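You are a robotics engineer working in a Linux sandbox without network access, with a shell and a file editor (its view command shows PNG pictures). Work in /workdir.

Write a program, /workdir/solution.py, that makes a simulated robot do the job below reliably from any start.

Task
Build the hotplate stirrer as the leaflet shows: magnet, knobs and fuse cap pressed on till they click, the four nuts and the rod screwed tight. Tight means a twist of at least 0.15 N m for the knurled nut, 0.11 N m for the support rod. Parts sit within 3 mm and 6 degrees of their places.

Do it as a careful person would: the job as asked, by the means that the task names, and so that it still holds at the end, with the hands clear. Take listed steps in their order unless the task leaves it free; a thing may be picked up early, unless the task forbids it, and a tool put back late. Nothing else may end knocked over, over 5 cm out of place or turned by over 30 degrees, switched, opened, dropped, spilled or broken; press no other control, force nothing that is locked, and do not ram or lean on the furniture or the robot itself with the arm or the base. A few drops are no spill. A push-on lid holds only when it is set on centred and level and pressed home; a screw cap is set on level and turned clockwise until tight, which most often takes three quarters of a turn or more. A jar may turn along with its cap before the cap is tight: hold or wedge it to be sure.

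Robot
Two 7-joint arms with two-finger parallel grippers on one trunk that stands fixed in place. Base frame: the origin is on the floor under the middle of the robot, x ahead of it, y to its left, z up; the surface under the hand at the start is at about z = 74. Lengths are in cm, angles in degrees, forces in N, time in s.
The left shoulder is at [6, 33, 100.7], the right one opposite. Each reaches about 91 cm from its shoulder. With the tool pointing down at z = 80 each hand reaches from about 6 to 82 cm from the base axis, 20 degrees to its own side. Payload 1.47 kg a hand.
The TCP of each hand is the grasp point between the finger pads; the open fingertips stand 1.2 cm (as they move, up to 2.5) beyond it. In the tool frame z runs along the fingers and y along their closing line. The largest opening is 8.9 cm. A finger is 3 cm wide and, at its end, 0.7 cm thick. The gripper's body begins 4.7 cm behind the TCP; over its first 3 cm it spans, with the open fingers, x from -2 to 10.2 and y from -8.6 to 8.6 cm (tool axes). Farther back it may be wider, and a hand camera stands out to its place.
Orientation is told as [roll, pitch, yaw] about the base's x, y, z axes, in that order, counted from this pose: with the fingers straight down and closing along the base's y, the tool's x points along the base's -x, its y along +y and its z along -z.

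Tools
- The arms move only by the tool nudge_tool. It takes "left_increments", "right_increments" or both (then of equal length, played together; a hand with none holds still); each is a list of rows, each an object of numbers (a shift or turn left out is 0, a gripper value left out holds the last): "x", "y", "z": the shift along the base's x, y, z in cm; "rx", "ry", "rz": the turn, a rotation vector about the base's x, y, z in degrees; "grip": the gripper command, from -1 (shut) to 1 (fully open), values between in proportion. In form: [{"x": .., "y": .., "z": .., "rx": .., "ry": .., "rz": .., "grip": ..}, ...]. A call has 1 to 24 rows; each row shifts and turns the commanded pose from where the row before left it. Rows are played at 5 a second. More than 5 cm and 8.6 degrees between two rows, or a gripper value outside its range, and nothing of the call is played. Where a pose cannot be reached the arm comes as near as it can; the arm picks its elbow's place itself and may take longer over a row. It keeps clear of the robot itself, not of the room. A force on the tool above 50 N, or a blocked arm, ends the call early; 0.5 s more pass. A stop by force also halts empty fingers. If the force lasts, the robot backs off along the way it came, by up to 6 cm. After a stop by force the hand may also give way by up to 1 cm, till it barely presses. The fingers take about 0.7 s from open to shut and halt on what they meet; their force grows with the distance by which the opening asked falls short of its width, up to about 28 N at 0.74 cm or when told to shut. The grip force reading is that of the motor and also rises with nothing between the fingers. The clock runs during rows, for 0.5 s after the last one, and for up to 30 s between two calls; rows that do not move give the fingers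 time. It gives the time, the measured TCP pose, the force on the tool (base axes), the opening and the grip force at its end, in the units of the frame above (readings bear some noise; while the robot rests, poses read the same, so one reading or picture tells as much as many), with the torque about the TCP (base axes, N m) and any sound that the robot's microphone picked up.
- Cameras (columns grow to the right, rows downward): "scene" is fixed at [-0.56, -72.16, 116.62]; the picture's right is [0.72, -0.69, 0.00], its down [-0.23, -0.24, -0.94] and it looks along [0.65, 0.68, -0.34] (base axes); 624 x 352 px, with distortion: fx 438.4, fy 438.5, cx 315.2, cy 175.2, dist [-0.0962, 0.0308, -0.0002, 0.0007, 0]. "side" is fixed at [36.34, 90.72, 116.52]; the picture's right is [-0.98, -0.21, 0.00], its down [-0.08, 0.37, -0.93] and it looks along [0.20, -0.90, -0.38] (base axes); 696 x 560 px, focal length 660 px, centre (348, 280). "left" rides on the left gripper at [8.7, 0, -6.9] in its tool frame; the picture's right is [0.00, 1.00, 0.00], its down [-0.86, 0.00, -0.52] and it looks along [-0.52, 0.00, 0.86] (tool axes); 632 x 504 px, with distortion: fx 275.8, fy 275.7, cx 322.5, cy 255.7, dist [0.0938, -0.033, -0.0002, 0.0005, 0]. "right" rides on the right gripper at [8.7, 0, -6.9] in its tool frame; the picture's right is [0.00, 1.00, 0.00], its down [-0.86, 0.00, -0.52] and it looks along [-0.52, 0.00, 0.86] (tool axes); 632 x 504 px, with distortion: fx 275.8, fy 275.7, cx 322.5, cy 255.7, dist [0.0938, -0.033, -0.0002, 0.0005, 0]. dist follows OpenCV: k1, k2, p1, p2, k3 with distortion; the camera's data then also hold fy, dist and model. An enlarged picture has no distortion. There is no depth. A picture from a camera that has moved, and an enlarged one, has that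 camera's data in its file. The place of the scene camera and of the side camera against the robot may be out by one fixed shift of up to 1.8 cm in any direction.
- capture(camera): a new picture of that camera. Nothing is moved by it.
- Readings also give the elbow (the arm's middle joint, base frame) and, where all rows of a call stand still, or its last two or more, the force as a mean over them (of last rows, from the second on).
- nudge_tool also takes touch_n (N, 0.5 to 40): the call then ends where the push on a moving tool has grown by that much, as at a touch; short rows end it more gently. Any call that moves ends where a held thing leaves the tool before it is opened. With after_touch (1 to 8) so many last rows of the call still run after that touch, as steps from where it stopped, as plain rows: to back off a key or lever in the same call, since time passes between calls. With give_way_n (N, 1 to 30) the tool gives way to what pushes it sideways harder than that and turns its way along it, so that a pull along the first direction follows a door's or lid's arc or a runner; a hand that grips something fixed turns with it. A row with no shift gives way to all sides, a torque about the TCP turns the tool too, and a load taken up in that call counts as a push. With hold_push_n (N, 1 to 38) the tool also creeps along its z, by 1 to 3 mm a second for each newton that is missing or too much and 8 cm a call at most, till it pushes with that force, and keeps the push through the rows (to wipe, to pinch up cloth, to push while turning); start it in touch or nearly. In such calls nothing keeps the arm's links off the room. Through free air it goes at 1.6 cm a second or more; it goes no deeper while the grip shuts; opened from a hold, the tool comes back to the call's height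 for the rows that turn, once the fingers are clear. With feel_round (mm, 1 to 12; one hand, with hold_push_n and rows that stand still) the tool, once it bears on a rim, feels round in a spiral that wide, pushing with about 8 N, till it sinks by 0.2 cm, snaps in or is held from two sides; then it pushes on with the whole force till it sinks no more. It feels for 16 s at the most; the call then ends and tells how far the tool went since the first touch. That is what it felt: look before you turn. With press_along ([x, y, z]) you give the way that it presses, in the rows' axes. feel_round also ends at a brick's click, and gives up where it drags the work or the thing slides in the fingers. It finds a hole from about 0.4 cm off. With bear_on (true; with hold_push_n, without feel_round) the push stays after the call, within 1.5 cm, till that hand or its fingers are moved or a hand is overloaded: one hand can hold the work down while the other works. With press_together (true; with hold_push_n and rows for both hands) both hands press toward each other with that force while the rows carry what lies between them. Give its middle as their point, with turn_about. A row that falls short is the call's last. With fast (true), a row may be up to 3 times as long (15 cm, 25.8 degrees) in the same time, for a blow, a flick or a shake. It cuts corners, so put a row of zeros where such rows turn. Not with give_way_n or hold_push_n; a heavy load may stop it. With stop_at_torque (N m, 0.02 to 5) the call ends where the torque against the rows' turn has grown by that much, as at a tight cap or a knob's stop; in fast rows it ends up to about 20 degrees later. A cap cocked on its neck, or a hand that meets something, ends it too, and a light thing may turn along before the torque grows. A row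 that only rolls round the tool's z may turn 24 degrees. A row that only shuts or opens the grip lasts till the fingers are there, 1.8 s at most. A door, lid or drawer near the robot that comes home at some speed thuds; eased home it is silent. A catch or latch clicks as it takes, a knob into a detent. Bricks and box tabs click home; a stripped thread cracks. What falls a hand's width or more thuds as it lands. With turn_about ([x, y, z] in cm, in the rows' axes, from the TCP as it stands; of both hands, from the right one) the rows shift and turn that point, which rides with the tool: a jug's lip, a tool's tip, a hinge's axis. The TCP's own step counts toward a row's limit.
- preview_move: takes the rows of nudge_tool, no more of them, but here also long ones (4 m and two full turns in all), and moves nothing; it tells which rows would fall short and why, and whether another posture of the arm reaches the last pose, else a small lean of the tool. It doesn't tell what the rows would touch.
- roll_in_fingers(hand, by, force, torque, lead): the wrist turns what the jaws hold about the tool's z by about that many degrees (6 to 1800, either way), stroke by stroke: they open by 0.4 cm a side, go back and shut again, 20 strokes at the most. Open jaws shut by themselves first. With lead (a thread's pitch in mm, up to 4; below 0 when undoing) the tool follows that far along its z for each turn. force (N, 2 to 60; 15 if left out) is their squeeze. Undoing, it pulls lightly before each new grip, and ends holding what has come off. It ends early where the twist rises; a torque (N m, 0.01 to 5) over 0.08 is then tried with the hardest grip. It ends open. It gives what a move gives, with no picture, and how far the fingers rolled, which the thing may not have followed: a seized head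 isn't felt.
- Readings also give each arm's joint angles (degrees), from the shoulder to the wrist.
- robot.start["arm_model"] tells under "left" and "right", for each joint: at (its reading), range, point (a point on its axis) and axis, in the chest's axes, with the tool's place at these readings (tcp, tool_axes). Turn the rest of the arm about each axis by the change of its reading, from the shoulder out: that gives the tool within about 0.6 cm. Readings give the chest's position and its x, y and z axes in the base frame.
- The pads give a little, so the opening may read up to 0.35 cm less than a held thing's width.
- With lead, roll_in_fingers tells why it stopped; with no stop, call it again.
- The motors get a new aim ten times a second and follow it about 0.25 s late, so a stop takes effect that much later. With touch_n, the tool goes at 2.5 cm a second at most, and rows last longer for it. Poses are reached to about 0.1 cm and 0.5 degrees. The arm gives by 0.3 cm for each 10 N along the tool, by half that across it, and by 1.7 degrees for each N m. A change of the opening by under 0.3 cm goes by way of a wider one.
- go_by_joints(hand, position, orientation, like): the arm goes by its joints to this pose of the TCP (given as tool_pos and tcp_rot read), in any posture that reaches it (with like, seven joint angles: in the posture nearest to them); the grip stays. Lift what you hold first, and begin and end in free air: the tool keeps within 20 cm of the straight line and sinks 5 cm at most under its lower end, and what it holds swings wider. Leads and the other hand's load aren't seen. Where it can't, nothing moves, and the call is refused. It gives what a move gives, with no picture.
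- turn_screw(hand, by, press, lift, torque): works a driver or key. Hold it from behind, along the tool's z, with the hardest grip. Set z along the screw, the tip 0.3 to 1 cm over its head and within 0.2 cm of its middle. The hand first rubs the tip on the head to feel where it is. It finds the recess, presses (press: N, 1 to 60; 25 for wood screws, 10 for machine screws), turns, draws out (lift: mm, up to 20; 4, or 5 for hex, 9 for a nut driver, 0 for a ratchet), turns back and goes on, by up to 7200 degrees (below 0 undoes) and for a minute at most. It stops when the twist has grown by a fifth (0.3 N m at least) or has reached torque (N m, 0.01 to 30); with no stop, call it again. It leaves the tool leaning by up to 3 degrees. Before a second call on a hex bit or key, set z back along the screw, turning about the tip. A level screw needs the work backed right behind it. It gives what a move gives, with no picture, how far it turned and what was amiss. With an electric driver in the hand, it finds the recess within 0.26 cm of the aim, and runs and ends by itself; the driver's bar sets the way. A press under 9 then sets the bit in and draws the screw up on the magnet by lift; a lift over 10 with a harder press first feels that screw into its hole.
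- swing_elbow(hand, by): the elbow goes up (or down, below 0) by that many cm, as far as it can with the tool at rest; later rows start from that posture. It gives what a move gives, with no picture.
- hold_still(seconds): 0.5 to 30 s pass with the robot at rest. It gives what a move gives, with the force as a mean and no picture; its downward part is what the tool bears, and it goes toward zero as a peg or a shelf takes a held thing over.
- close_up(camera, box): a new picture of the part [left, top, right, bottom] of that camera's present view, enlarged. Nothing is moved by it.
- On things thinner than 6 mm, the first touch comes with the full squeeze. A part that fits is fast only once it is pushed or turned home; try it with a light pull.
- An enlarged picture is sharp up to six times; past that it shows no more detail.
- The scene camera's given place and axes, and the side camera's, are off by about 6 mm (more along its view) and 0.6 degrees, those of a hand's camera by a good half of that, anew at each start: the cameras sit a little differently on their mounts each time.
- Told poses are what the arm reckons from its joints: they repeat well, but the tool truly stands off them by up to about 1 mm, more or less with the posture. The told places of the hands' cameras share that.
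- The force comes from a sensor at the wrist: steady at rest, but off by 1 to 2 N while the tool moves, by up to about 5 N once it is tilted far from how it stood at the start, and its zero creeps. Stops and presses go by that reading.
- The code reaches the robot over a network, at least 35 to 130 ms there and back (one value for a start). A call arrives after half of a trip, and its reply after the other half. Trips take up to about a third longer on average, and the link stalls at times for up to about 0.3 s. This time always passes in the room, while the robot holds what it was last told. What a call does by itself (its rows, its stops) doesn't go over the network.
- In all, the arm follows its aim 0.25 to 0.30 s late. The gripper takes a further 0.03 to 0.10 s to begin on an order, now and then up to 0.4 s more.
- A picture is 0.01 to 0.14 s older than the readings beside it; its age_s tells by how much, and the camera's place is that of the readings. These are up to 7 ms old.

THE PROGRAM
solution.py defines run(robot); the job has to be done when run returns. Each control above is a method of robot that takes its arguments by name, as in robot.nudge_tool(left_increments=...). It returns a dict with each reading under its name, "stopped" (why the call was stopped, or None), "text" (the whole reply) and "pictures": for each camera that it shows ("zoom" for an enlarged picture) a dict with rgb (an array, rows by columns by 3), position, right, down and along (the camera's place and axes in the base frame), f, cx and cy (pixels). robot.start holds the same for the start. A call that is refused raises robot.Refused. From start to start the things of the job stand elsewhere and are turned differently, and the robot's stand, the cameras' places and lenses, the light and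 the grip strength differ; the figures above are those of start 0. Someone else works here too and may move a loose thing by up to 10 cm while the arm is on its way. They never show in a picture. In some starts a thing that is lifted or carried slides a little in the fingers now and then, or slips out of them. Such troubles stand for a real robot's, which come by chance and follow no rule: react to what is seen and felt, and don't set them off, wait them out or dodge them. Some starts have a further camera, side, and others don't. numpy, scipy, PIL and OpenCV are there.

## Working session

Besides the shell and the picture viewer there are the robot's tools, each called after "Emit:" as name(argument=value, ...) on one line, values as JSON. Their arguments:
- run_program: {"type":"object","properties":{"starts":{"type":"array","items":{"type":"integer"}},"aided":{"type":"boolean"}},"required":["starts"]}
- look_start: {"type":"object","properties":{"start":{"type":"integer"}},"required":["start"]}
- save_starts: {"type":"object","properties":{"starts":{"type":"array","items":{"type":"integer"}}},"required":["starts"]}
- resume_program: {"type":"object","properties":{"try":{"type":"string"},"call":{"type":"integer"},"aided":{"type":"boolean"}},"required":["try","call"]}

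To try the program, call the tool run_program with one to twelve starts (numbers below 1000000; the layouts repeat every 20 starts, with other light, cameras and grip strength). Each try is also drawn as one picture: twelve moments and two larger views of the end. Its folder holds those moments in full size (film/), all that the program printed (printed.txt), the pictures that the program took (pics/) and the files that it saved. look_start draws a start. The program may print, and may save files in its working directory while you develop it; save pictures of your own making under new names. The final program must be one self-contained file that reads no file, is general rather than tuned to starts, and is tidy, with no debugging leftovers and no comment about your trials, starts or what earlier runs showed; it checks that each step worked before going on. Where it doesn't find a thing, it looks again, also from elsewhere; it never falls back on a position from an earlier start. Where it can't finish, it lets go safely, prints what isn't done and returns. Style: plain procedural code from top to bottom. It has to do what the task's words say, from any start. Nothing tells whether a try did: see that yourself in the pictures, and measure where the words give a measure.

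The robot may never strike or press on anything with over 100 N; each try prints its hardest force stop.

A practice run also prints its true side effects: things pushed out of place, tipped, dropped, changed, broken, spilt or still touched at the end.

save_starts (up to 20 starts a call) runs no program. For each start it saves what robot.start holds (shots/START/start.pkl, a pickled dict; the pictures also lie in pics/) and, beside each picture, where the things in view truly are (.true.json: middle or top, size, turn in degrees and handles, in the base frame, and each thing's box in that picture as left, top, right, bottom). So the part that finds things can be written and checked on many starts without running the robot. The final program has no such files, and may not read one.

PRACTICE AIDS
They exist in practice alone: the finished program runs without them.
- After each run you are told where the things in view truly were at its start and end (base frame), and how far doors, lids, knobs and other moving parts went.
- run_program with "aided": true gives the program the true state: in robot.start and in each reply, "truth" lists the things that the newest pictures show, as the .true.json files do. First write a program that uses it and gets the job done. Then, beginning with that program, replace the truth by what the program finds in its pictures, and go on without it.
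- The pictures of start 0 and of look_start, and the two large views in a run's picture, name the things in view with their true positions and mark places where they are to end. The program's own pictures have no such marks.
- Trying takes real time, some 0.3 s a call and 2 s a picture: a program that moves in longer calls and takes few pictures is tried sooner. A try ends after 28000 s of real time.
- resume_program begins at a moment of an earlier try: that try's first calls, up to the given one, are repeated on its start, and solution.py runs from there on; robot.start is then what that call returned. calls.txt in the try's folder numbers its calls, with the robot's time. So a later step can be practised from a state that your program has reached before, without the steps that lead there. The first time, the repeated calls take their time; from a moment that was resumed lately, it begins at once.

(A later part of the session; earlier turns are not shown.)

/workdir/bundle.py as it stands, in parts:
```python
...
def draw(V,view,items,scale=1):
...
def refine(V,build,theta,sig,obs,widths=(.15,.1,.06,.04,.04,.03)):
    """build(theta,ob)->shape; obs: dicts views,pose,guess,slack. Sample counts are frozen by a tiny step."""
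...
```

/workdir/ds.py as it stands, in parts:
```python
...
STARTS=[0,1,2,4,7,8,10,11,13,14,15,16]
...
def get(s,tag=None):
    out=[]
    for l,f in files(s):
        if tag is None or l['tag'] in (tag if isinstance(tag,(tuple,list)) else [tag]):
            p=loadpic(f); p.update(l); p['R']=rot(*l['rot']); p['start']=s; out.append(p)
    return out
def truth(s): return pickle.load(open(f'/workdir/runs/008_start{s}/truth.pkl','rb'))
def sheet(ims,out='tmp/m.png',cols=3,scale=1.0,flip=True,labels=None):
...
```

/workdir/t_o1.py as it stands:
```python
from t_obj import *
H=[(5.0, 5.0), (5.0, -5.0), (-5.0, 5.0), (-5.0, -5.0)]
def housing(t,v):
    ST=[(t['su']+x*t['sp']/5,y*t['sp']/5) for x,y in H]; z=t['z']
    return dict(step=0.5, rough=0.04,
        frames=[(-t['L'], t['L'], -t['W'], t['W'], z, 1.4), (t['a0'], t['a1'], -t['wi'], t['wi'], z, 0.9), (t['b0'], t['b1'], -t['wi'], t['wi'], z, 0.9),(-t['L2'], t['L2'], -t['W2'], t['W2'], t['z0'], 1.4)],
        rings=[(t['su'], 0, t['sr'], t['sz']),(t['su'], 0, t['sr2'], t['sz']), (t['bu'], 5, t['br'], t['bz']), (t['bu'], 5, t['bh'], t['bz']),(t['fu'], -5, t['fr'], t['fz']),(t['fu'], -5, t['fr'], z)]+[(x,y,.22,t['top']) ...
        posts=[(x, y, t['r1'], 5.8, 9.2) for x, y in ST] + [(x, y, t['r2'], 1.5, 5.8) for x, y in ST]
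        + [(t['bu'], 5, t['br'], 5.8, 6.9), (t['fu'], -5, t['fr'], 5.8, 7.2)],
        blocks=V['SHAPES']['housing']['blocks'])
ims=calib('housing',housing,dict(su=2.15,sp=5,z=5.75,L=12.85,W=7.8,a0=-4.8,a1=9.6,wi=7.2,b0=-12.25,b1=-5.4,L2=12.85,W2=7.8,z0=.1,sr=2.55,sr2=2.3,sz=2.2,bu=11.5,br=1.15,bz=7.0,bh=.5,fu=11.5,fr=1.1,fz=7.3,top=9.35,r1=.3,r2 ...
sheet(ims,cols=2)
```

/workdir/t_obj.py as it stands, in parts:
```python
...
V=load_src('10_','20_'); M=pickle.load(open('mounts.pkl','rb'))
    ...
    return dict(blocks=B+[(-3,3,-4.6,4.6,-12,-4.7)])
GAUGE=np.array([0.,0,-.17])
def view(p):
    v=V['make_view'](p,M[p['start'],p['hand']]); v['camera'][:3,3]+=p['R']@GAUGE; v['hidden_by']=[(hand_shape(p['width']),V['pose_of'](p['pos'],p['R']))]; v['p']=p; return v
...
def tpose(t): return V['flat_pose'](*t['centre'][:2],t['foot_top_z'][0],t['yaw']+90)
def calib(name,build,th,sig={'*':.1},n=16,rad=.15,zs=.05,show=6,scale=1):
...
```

View /workdir/tmp/m.png

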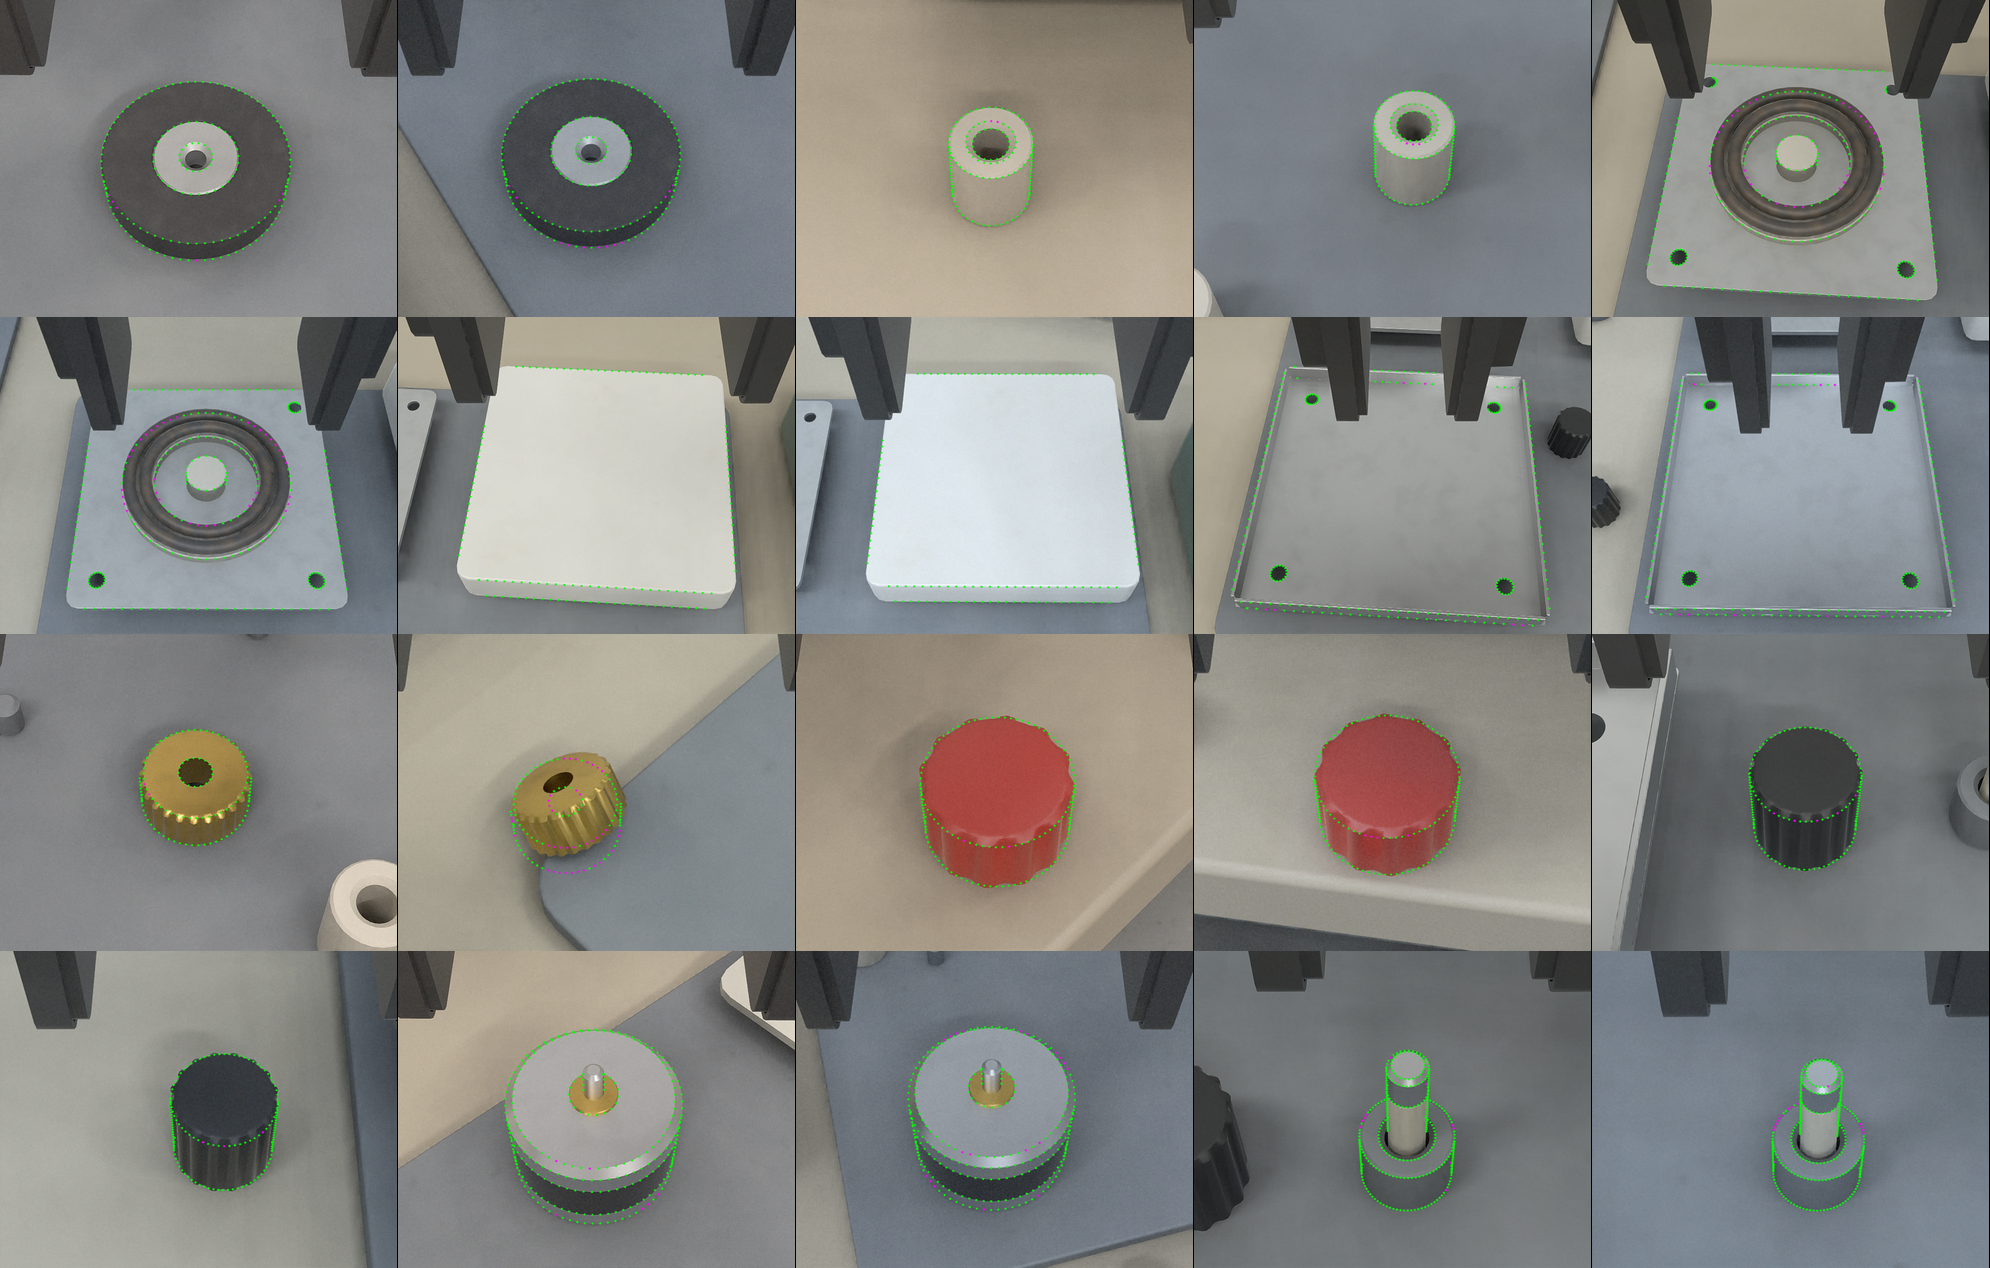

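```bash
cd /workdir; sed -i 's/GAUGE=np.array(\[0.,0,-.17\])/GAUGE=np.array([-.05,0,-.28])/' t_obj.py
cat > t_o3.py <<'EOF'
from t_obj import *
ims=[]
ims+=calib('board',lambda t,v:dict(step=0.3, rough=0.03,
        frames=[(-t['a'], t['a'], -t['b'], t['b'], t['z'], 0.4), (t['k0'], t['k1'], -t['kb'], t['kb'], t['kz'], 0.1)]+ [(t['px']-t['pw'], t['px']+t['pw'], y*t['py'] - t['pw'], y*t['py'] + t['pw'], t['pz'], 0.1) for y in (-1, 1)]+[(t['o0'],t['o1'],t['o2'],t['o3'],t['oz'],.1)],
        rings=[(t['hx'], s*t['hy'], t['hr'], t['z']) for s in(-1,1)]+[(t['px'],s*t['py'],.2,t['sz']) for s in(-1,1)],
        posts=[(t['px'], s*t['py'], t['sr'], 1.2, 2.6) for s in(-1,1)],blocks=[(-0.85, 0.85, -1.8, 1.8, 0.1, 1.7)]),dict(a=2.8,b=6.5,z=.16,k0=-.9,k1=.9,kb=1.85,kz=1.8,px=-.6,py=4.7,pw=.65,pz=1.0,hx=1.6,hy=5.55,hr=.27,sz=3.8,sr=.32,o0=1.4,o1=2.3,o2=2.1,o3=3.3,oz=1.0),{'*':.15},show=3,scale=1.5)
ims+=calib('panel',lambda t,v:dict(step=0.3, rough=0.03, frames=[(-t['a'], t['a'], -t['b'], t['b'], t['z'], 0.9), (t['k0'], t['k1'], -t['kb'], t['kb'], t['kz'], 0.2)],
        rings=[(t['px'], y*t['py'], radius, t['z']) for y in (-1, 1) for radius in (t['r1'], t['r2'])],blocks=[(-1.5, .8, -2.05, 2.05, 0.3, 1.3)]),dict(a=3.8,b=7.6,z=.3,k0=-1.5,k1=.9,kb=2.1,kz=1.35,px=-.7,py=4.7,r1=1.75,r2=2.2),{'*':.15},show=2,scale=1.5)
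obs=[]
def rod(t,v): return dict(step=0.3, rough=0.03, posts=[(0, 0, t['r'], 2.6, 21.2), (0, 0, t['rc'], 1.6, 2.4),(0,0,t['rs'],0,1.4)],rings=[(0, 0, t['rt'], t['top']), (0, 0, t['r'], t['top']-.1), (0, 0, t['rc'], t['zc']),(0,0,t['rs'],t['zs']),(0,0,t['rs'],0)])
th=dict(r=.5,rc=1.0,rs=1.2,rt=.4,top=21.4,zc=2.4,zs=1.4)
for s in STARTS:
    vs=[view(p) for p in get(s,('rod','rodtop'))]; g=V['scan'](vs[1],rod(th,0),[V['flat_pose'](*vs[1]['p']['P'][:2],74.6)],1.5,.06)[0][1]
    pose,sc=V['fit'](vs,rod(th,0),g,[.3,.3,.02,1,1,1],.15); obs.append(dict(views=vs,pose=pose,guess=g,slack=np.array([.3,.3,.02,1,1,1])))
for k in range(2): th=refine(V,rod,th,{'*':.2},obs,widths=(.15,.1,.07,.05,.04,.03))
for s,o in zip(STARTS,obs):
    t=[t for t in truth(s) if t['name']=='fuse'][0]; print(s,V['local'](tpose(t),o['pose'][:3,3]),round(V['tilt_of'](o['pose']),2),[V['local'](tpose(t),q['centre'])[:2] for n in('heat shield','heater plate','white top plate') for q in truth(s) if q['name']==n])
ims.append(draw(V,obs[0]['views'][1],[(rod(th,0),obs[0]['pose'])],1.5))
sheet(ims,cols=2)
EOF
python3 t_o1.py | tail -2; python3 t_o2.py | awk 'NR%3!=1'; python3 t_o3.py
```

```text
support 0.85 su=2.114(0.003) sp=5.003(0.002) z=5.752(0.013) L=12.859(0.006) W=7.761(0.003) a0=-4.934(0.004) a1=9.490(0.005) wi=7.319(0.003) b0=-12.331(0.006) b1=-5.484(0.004) L2=12.716(0.074) W2=7.738(0.029) z0=-0.161(0.094) sr=2.580(0.003) sr2=2.276(0.003) sz=2.290(0.015) bu=11.309(0.007) br=1.191(0.003) bz=7.099(0.013) bh=0.414(0.003) fu=11.309(0.007) fr=1.069(0.003) fz=7.322(0.015) top=9.322(0.012) r1=0.300(0.002) r2=0.884(0.002)
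housing 40 tool-frame err mean [-0.03  0.01  0.  ] sd [0.1  0.07 0.04]
support 0.94 r=2.387(0.006) h=0.999(0.001) r1=1.078(0.003) r2=0.421(0.004)
magnet 12 tool-frame err mean [-0.04  0.01  0.04] sd [0.04 0.05 0.03]
support 0.94 r=0.797(0.002) r0=0.794(0.002) z0=0.113(0.008) r1=0.350(0.002) z1=1.926(0.005) r2=0.472(0.002)
spacer 24 tool-frame err mean [-0.03  0.03 -0.02] sd [0.05 0.11 0.03]
support 0.87 a=6.300(0.003) z=0.338(0.009) rh=0.366(0.002) rb=0.990(0.003) rc=4.194(0.003) zc=0.871(0.010) ri=2.557(0.004) zi=0.933(0.012)
heater 12 tool-frame err mean [-0.03  0.03  0.03] sd [0.06 0.03 0.03]
support 1.00 a=6.785(0.010) z=2.300(0.041) z0=0.094(0.071)
top 12 tool-frame err mean [-0.01  0.04 -0.  ] sd [0.11 0.05 0.02]
support 0.97 a=6.600(0.003) z=0.937(0.007) rh=0.359(0.002) zh=0.131(0.007)
shield 12 tool-frame err mean [-0.04  0.02 -0.  ] sd [0.07 0.04 0.03]
support 0.96 r=1.089(0.005) r0=1.083(0.007) r1=1.014(0.003) h=0.958(0.019) rh=0.329(0.005) h2=0.980(0.021)
nut 15 tool-frame err mean [-0.07 -0.03 -0.01] sd [0.11 0.1  0.01]
support 0.82 r=1.466(0.007) r0=1.412(0.017) r1=1.456(0.006) h=1.755(0.034)
knob 16 tool-frame err mean [-0.01 -0.01 -0.  ] sd [0.04 0.06 0.  ]
support 0.94 r=1.031(0.005) r0=1.021(0.009) r1=1.023(0.005) h=1.974(0.021)
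cap 11 tool-frame err mean [-0.04  0.01 -0.01] sd [0.07 0.06 0.02]
support 0.92 r=2.190(0.005) rs=0.247(0.005) z1=0.793(0.037) z2=2.177(0.034) z3=2.824(0.032) rt=1.992(0.005) zt=3.034(0.032) rb=0.611(0.005) zb=3.109(0.033) z0=0.200(0.039)
motor 10 tool-frame err mean [-0.03  0.01 -0.  ] sd [0.05 0.06 0.03]
support 0.95 r=0.310(0.001) rt=0.241(0.002) z1=2.544(0.007) R=0.770(0.001) Z=1.163(0.004) Ri=0.456(0.002)
fuse 12 tool-frame err mean [-0.06  0.04 -0.  ] sd [0.05 0.03 0.02]
support 0.76 a=2.815(0.008) b=6.511(0.017) z=0.125(0.058) k0=-0.883(0.009) k1=0.886(0.008) kb=1.784(0.008) kz=1.972(0.055) px=-0.599(0.008) py=4.645(0.013) pw=0.694(0.006) pz=1.120(0.064) hx=1.575(0.012) hy=5.577(0.018) hr=0.259(0.008) sz=3.756(0.052) sr=0.286(0.007) o0=1.314(0.034) o1=2.396(0.015) o2=2.201(0.013) o3=3.388(0.015) oz=1.009(0.059)
support 0.75 a=2.812(0.008) b=6.504(0.017) z=0.152(0.059) k0=-0.883(0.009) k1=0.885(0.008) kb=1.782(0.008) kz=1.998(0.055) px=-0.597(0.008) py=4.634(0.013) pw=0.694(0.006) pz=1.178(0.063) hx=1.569(0.012) hy=5.570(0.018) hr=0.253(0.008) sz=3.762(0.052) sr=0.286(0.007) o0=1.303(0.036) o1=2.395(0.015) o2=2.199(0.013) o3=3.386(0.015) oz=1.034(0.059)
board 7 tool-frame err mean [-0.03 -0.01 -0.  ] sd [0.04 0.07 0.03]
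support 0.98 a=3.800(0.013) b=7.587(0.026) z=0.366(0.074) k0=-1.534(0.014) k1=1.127(0.013) kb=2.085(0.009) kz=1.242(0.072) px=-0.677(0.004) py=4.591(0.016) r1=1.757(0.006) r2=2.243(0.008)
support 0.98 a=3.801(0.013) b=7.589(0.026) z=0.360(0.074) k0=-1.538(0.014) k1=1.131(0.013) kb=2.086(0.009) kz=1.231(0.072) px=-0.677(0.004) py=4.592(0.016) r1=1.757(0.006) r2=2.243(0.008)
panel 6 tool-frame err mean [0.01 0.01 0.  ] sd [0.03 0.06 0.04]
support 0.93 r=0.502(0.002) rc=1.059(0.003) rs=1.268(0.005) rt=0.412(0.004) top=21.231(0.069) zc=2.257(0.040) zs=1.134(0.056)
support 0.95 r=0.503(0.002) rc=1.061(0.003) rs=1.278(0.006) rt=0.414(0.004) top=21.194(0.069) zc=2.214(0.041) zs=0.828(0.041)
0 [-1.74 -7.94 -0.  ] 0.36 [array([-4.49, 12.98]), array([12.54, 12.97]), array([12.43, -4.06])]
1 [-1.7  -8.01  0.  ] 0.2 [array([-4.47, 13.08]), array([12.53, 12.98]), array([12.43, -4.02])]
2 [-1.88 -7.91  0.  ] 0.18 [array([-4.45, 13.06]), array([12.56, 12.97]), array([12.47, -4.04])]
4 [-1.76 -8.02  0.  ] 0.13 [array([-4.37, 12.98]), array([12.63, 12.88]), array([12.53, -4.12])]
7 [-1.72 -7.97  0.  ] 0.14 [array([-4.45, 13.06]), array([12.56, 12.97]), array([12.47, -4.04])]
8 [-1.88 -7.98  0.  ] 0.21 [array([-4.5, 13. ]), array([12.5, 13. ]), array([12.5, -4. ])]
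10 [-1.88 -8.06  0.  ] 0.3 [array([-4.5, 13. ]), array([12.5, 12.9]), array([12.5, -4.1])]
11 [-1.8  -7.91 -0.  ] 0.15 [array([-4.5, 13. ]), array([12.5, 13. ]), array([12.5, -4. ])]
13 [-1.77 -7.97  0.  ] 0.11 [array([-4.6 , 13.05]), array([12.44, 13.06]), array([12.56, -3.89])]
14 [-1.86 -8.01 -0.  ] 0.13 [array([-4.5, 13. ]), array([12.5, 13. ]), array([12.5, -4. ])]
15 [-1.73 -7.96 -0.  ] 0.21 [array([-4.47, 13.08]), array([12.53, 12.98]), array([12.43, -4.02])]
16 [-2.11 -7.95  0.  ] 0.57 [array([-4.5, 13. ]), array([12.5, 13. ]), array([12.5, -4. ])]
```

View /workdir/tmp/m.png

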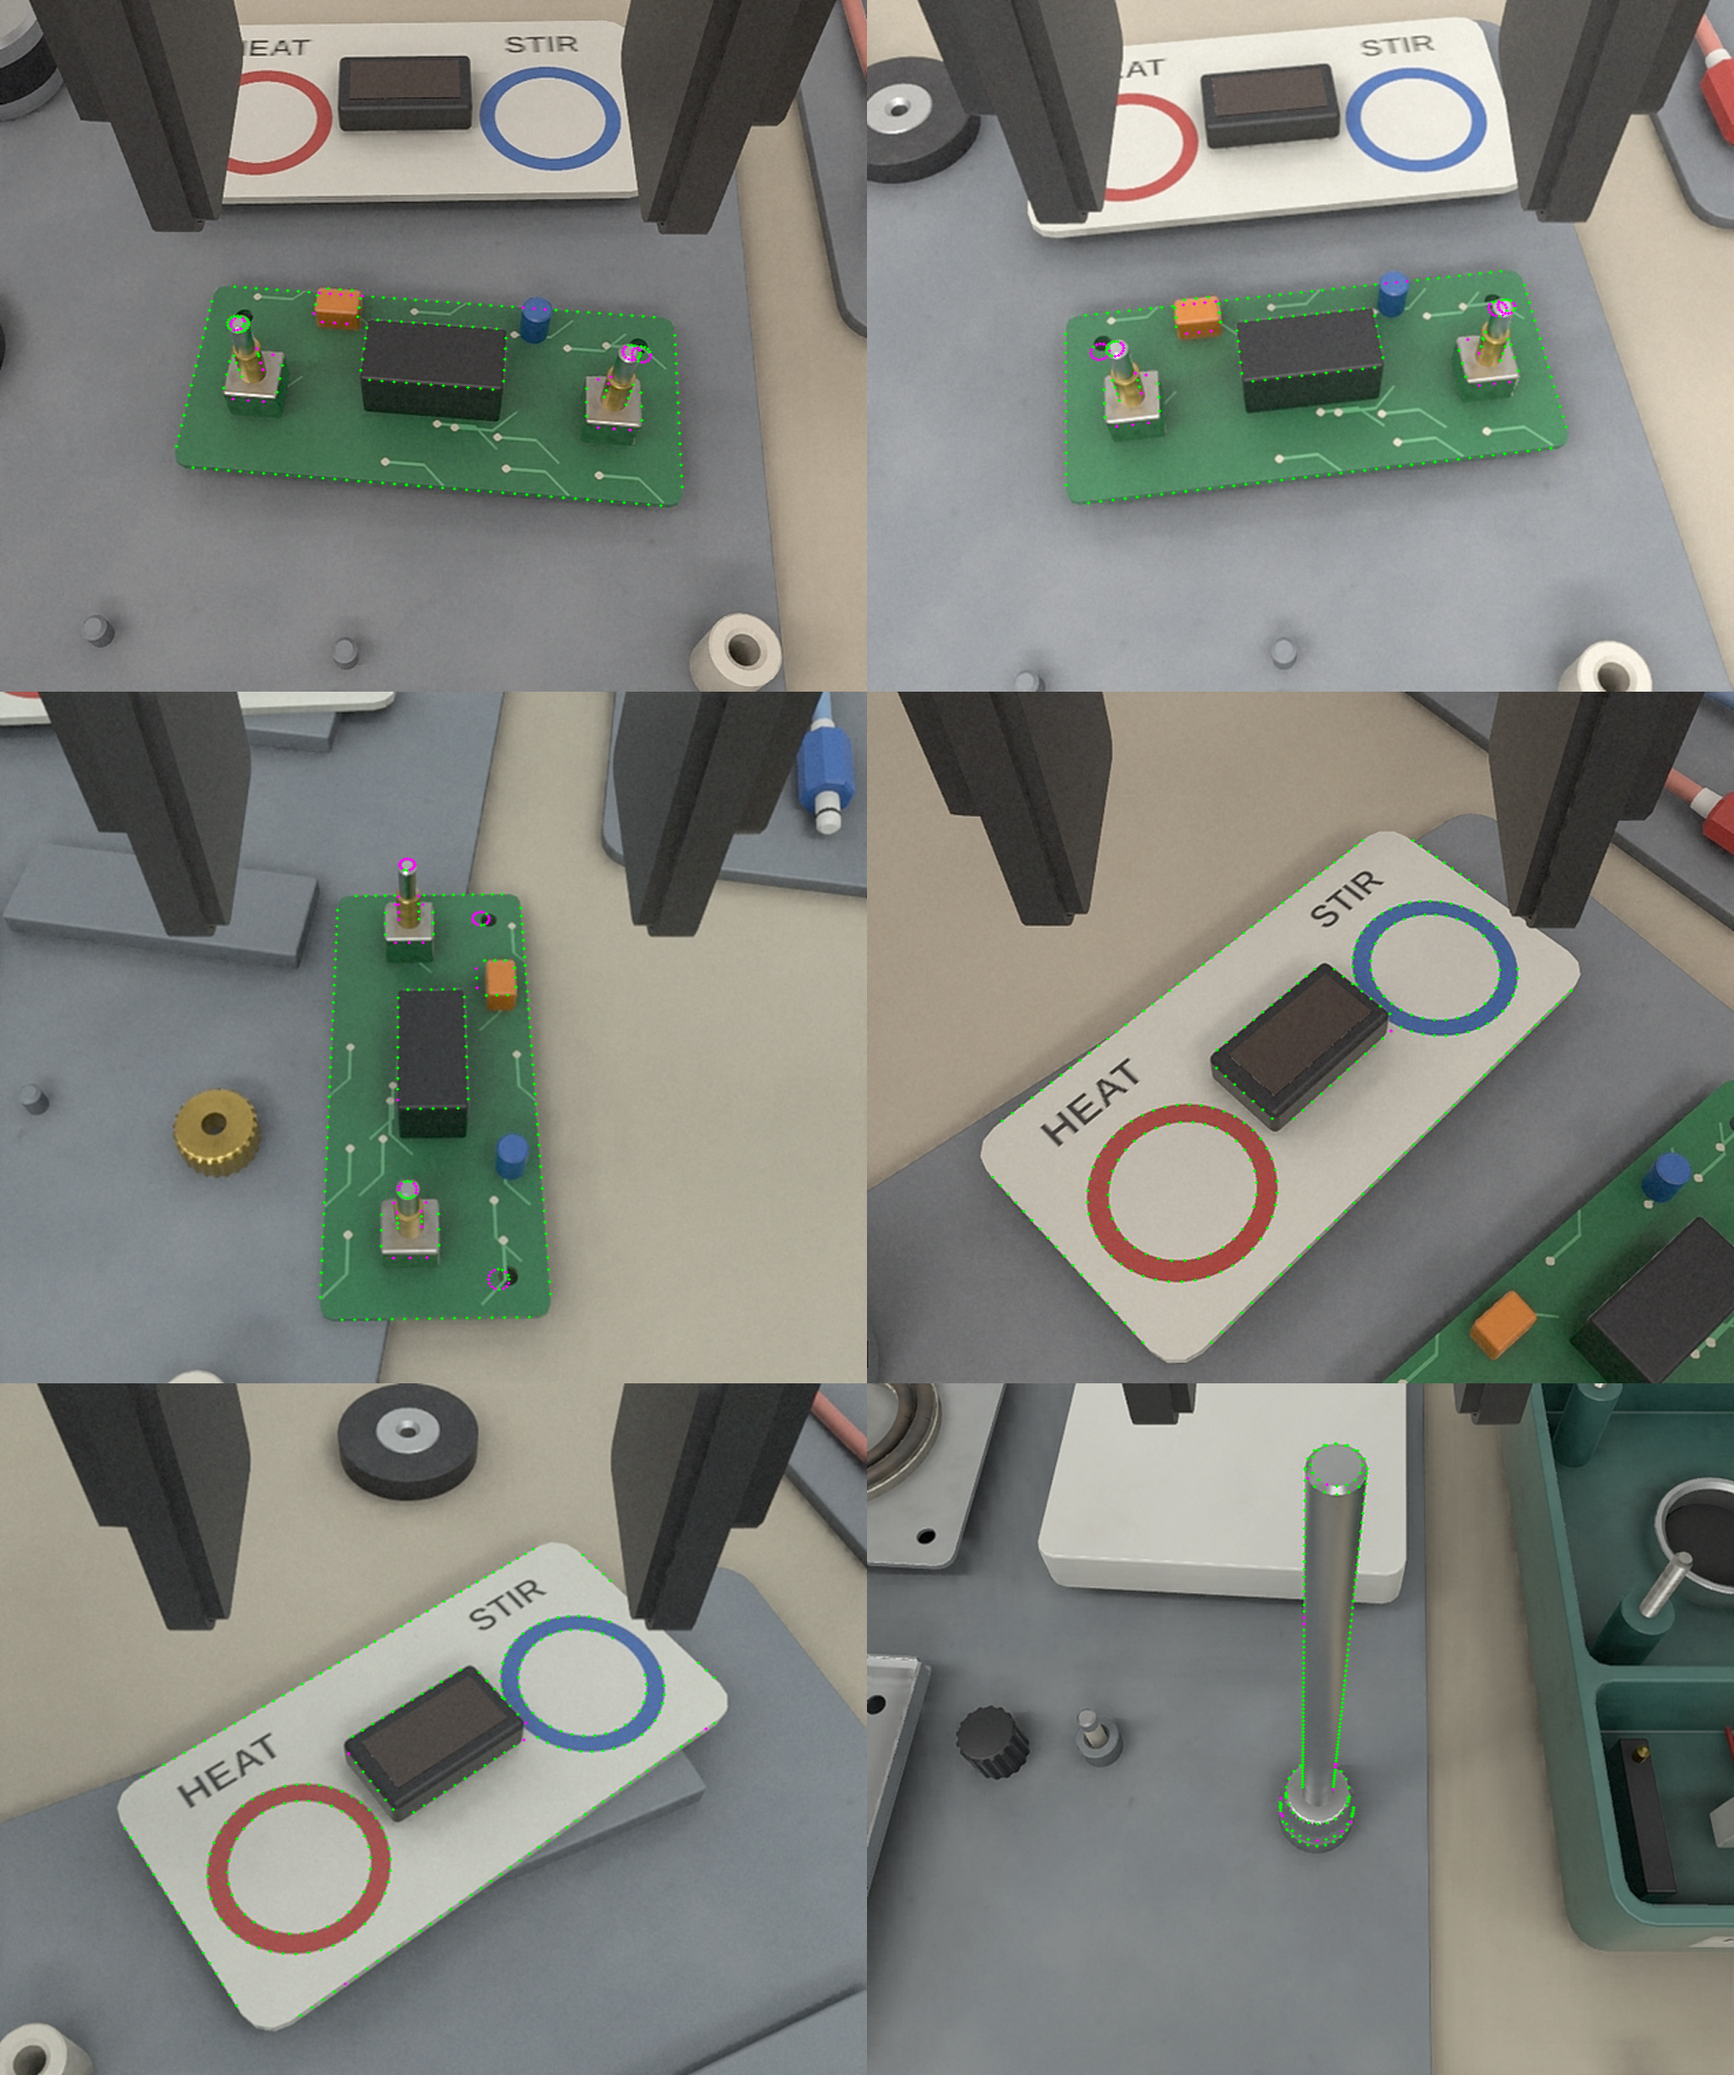

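```bash
cd /workdir; ls; ls src runs; cat src/00_head.py src/10_shapes.py
```

```text
bundle.py
devlib.py
ds.py
kin.py
mont.py
mounts.pkl
pics
protolib.py
runs
shots
solution.py
src
start0
t_fing0.py
t_fing1.py
t_o1.py
t_o2.py
t_o3.py
t_obj.py
tmp
tri.py
truth.py
runs:
002_start0
003_start0
004_start0
005_start0
006_start0
006_start20
007_start0
008_start0
008_start1
008_start10
008_start11
008_start13
008_start14
008_start15
008_start16
008_start2
008_start4
008_start7
008_start8
009_start0
010_start0
011_start0
013_start20
013_start40
013_start60
014_start40
015_start60

src:
00_head.py
10_shapes.py
20_fit.py
"""Builds the hotplate stirrer from its leaflet, guided by the two hand cameras and the wrist force.

Lengths are in cm and angles in degrees. A pose is a 4 x 4 matrix in the base frame.
"""
import cv2
import numpy as np
from scipy.spatial.transform import Rotation


# ---------------------------------------------------------------- shapes
# A shape stands on its origin, with z up. Its edges are rings (x, y, radius, z), frames (x0, x1, y0, y1, z, corner),
# lines (two ends) and the sides of its posts. Its solids are posts (x, y, radius, z0, z1) and blocks (x0 ... z1).
# step is the spacing of the points along its edges, rough how far the real edges may stray from them.
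# The x of the housing, the board and the panel points to the stirrer's rear.

STUDS = [(7.15, 5.0), (7.15, -5.0), (-2.85, 5.0), (-2.85, -5.0)]
HOLES = [(5.0, 5.0), (5.0, -5.0), (-5.0, 5.0), (-5.0, -5.0)]
SHAPES = {
    'housing': dict(
        step=0.5, rough=0.04,
        frames=[(-12.85, 12.85, -7.8, 7.8, 5.75, 1.4), (-4.8, 9.6, -7.2, 7.2, 5.75, 0.9), (-12.25, -5.4, -7.2, 7.2, 5.75, 0.9)],
        rings=[(2.15, 0, 2.55, 2.2), (11.5, 5, 1.15, 7.0), (11.5, 5, 0.5, 7.0)],
        posts=[(x, y, 0.3, 5.8, 9.3) for x, y in STUDS] + [(x, y, 0.75, 1.5, 5.8) for x, y in STUDS]
        + [(11.5, 5, 1.15, 5.8, 7.0), (11.5, -5, 1.1, 5.8, 7.2)],
        blocks=[(-12, 12, 7.2, 7.8, 0, 5.7), (-12, 12, -7.8, -7.2, 0, 5.7), (-12.85, -12.25, -7, 7, 0, 5.7),
                (9.6, 12.85, -7, 7, 0, 5.7), (-5.4, -4.8, -7.2, 7.2, 0, 5.7)]),
    'spacer': dict(
        step=0.12, rough=0.025, posts=[(0, 0, 0.8, 0, 2.0)],
        rings=[(0, 0, 0.78, 0.02), (0, 0, 0.78, 1.98), (0, 0, 0.36, 0.16), (0, 0, 0.36, 1.84)]),
    'nut': dict(
        step=0.12, rough=0.05, posts=[(0, 0, 1.05, 0, 1.0)],
        rings=[(0, 0, 1.03, 0), (0, 0, 1.03, 1.0), (0, 0, 0.33, 0), (0, 0, 0.33, 1.0)]),
    'knob': dict(step=0.12, rough=0.08, posts=[(0, 0, 1.48, 0, 1.8)], rings=[(0, 0, 1.44, 0), (0, 0, 1.44, 1.78)]),
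    'cap': dict(step=0.1, rough=0.06, posts=[(0, 0, 1.03, 0, 2.1)], rings=[(0, 0, 1.0, 0), (0, 0, 1.0, 2.08)]),
    'magnet': dict(
        step=0.2, rough=0.025, posts=[(0, 0, 2.4, 0, 1.0)],
        rings=[(0, 0, 2.4, 0), (0, 0, 2.4, 1.0), (0, 0, 1.05, 1.0), (0, 0, 0.42, 1.0)]),
    'motor': dict(
        step=0.2, rough=0.03, posts=[(0, 0, 2.2, 0, 2.8), (0, 0, 0.25, 3.1, 4.0)],
        rings=[(0, 0, 2.2, 0.5), (0, 0, 2.2, 2.3), (0, 0, 2.2, 2.8), (0, 0, 2.0, 3.0), (0, 0, 0.6, 3.1)]),
    'fuse': dict(step=0.06, rough=0.02, posts=[(0, 0, 0.32, 1.2, 3.15)], rings=[(0, 0, 0.26, 3.2), (0, 0, 0.32, 2.6)]),
    'fuse stand': dict(step=0.1, rough=0.02, posts=[(0, 0, 0.75, 0, 1.2)], rings=[(0, 0, 0.75, 1.2), (0, 0, 0.75, 0), (0, 0, 0.45, 1.2)]),
    'rod': dict(
        step=0.3, rough=0.03, posts=[(0, 0, 0.5, 2.4, 21.1), (0, 0, 1.05, 1.4, 2.4)],
        rings=[(0, 0, 0.42, 21.2), (0, 0, 0.5, 21.1), (0, 0, 1.05, 2.4)]),
    'board': dict(
        step=0.3, rough=0.03,
        frames=[(-2.8, 2.8, -6.5, 6.5, 0.16, 0.4), (-0.9, 0.9, -1.9, 1.9, 1.9, 0.1)]
        + [(-1.25, 0.05, y - 0.65, y + 0.65, 1.0, 0.1) for y in (-4.7, 4.7)],
        rings=[(1.6, -5.55, 0.27, 0.16), (1.6, 5.55, 0.27, 0.16)],
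        posts=[(-0.6, -4.7, 0.28, 1.0, 3.7), (-0.6, 4.7, 0.28, 1.0, 3.7)],
        blocks=[(-0.9, 0.9, -1.9, 1.9, 0.1, 1.9), (-1.25, 0.05, -5.35, -4.05, 0.1, 1.0), (-1.25, 0.05, 4.05, 5.35, 0.1, 1.0)]),
    'panel': dict(
        step=0.3, rough=0.03, frames=[(-3.8, 3.8, -7.6, 7.6, 0.3, 0.9), (-1.2, 1.2, -2.1, 2.1, 1.4, 0.2)],
        rings=[(-0.65, y, radius, 0.3) for y in (-4.7, 4.7) for radius in (1.7, 2.15)],
        blocks=[(-1.2, 1.2, -2.1, 2.1, 0.3, 1.4)]),
    'shield': dict(
        step=0.4, rough=0.04, frames=[(-6.6, 6.6, -6.6, 6.6, 1.0, 0.3), (-6.6, 6.6, -6.6, 6.6, 0, 0.3)],
        rings=[(x, y, 0.4, 0.15) for x, y in HOLES],
        blocks=[(-6.6, 6.6, -6.6, 6.6, 0, 0.15), (-6.6, -6.45, -6.6, 6.6, 0, 1), (6.45, 6.6, -6.6, 6.6, 0, 1),
                (-6.6, 6.6, -6.6, -6.45, 0, 1), (-6.6, 6.6, 6.45, 6.6, 0, 1)]),
    'heater': dict(
        step=0.4, rough=0.04, frames=[(-6.3, 6.3, -6.3, 6.3, 0.4, 0.7)],
        rings=[(x, y, 0.4, 0.4) for x, y in HOLES] + [(0, 0, 1.0, 1.5), (0, 0, 4.2, 0.9)],
        posts=[(0, 0, 1.0, 0.4, 1.5)], blocks=[(-6.3, 6.3, -6.3, 6.3, 0, 0.4)]),
    'top': dict(
        step=0.4, rough=0.04, frames=[(-6.78, 6.78, -6.78, 6.78, 2.38, 1.0), (-6.8, 6.8, -6.8, 6.8, 0, 1.0)],
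        blocks=[(-6.8, 6.8, -6.8, 6.8, 0, 2.35)]),
}
```

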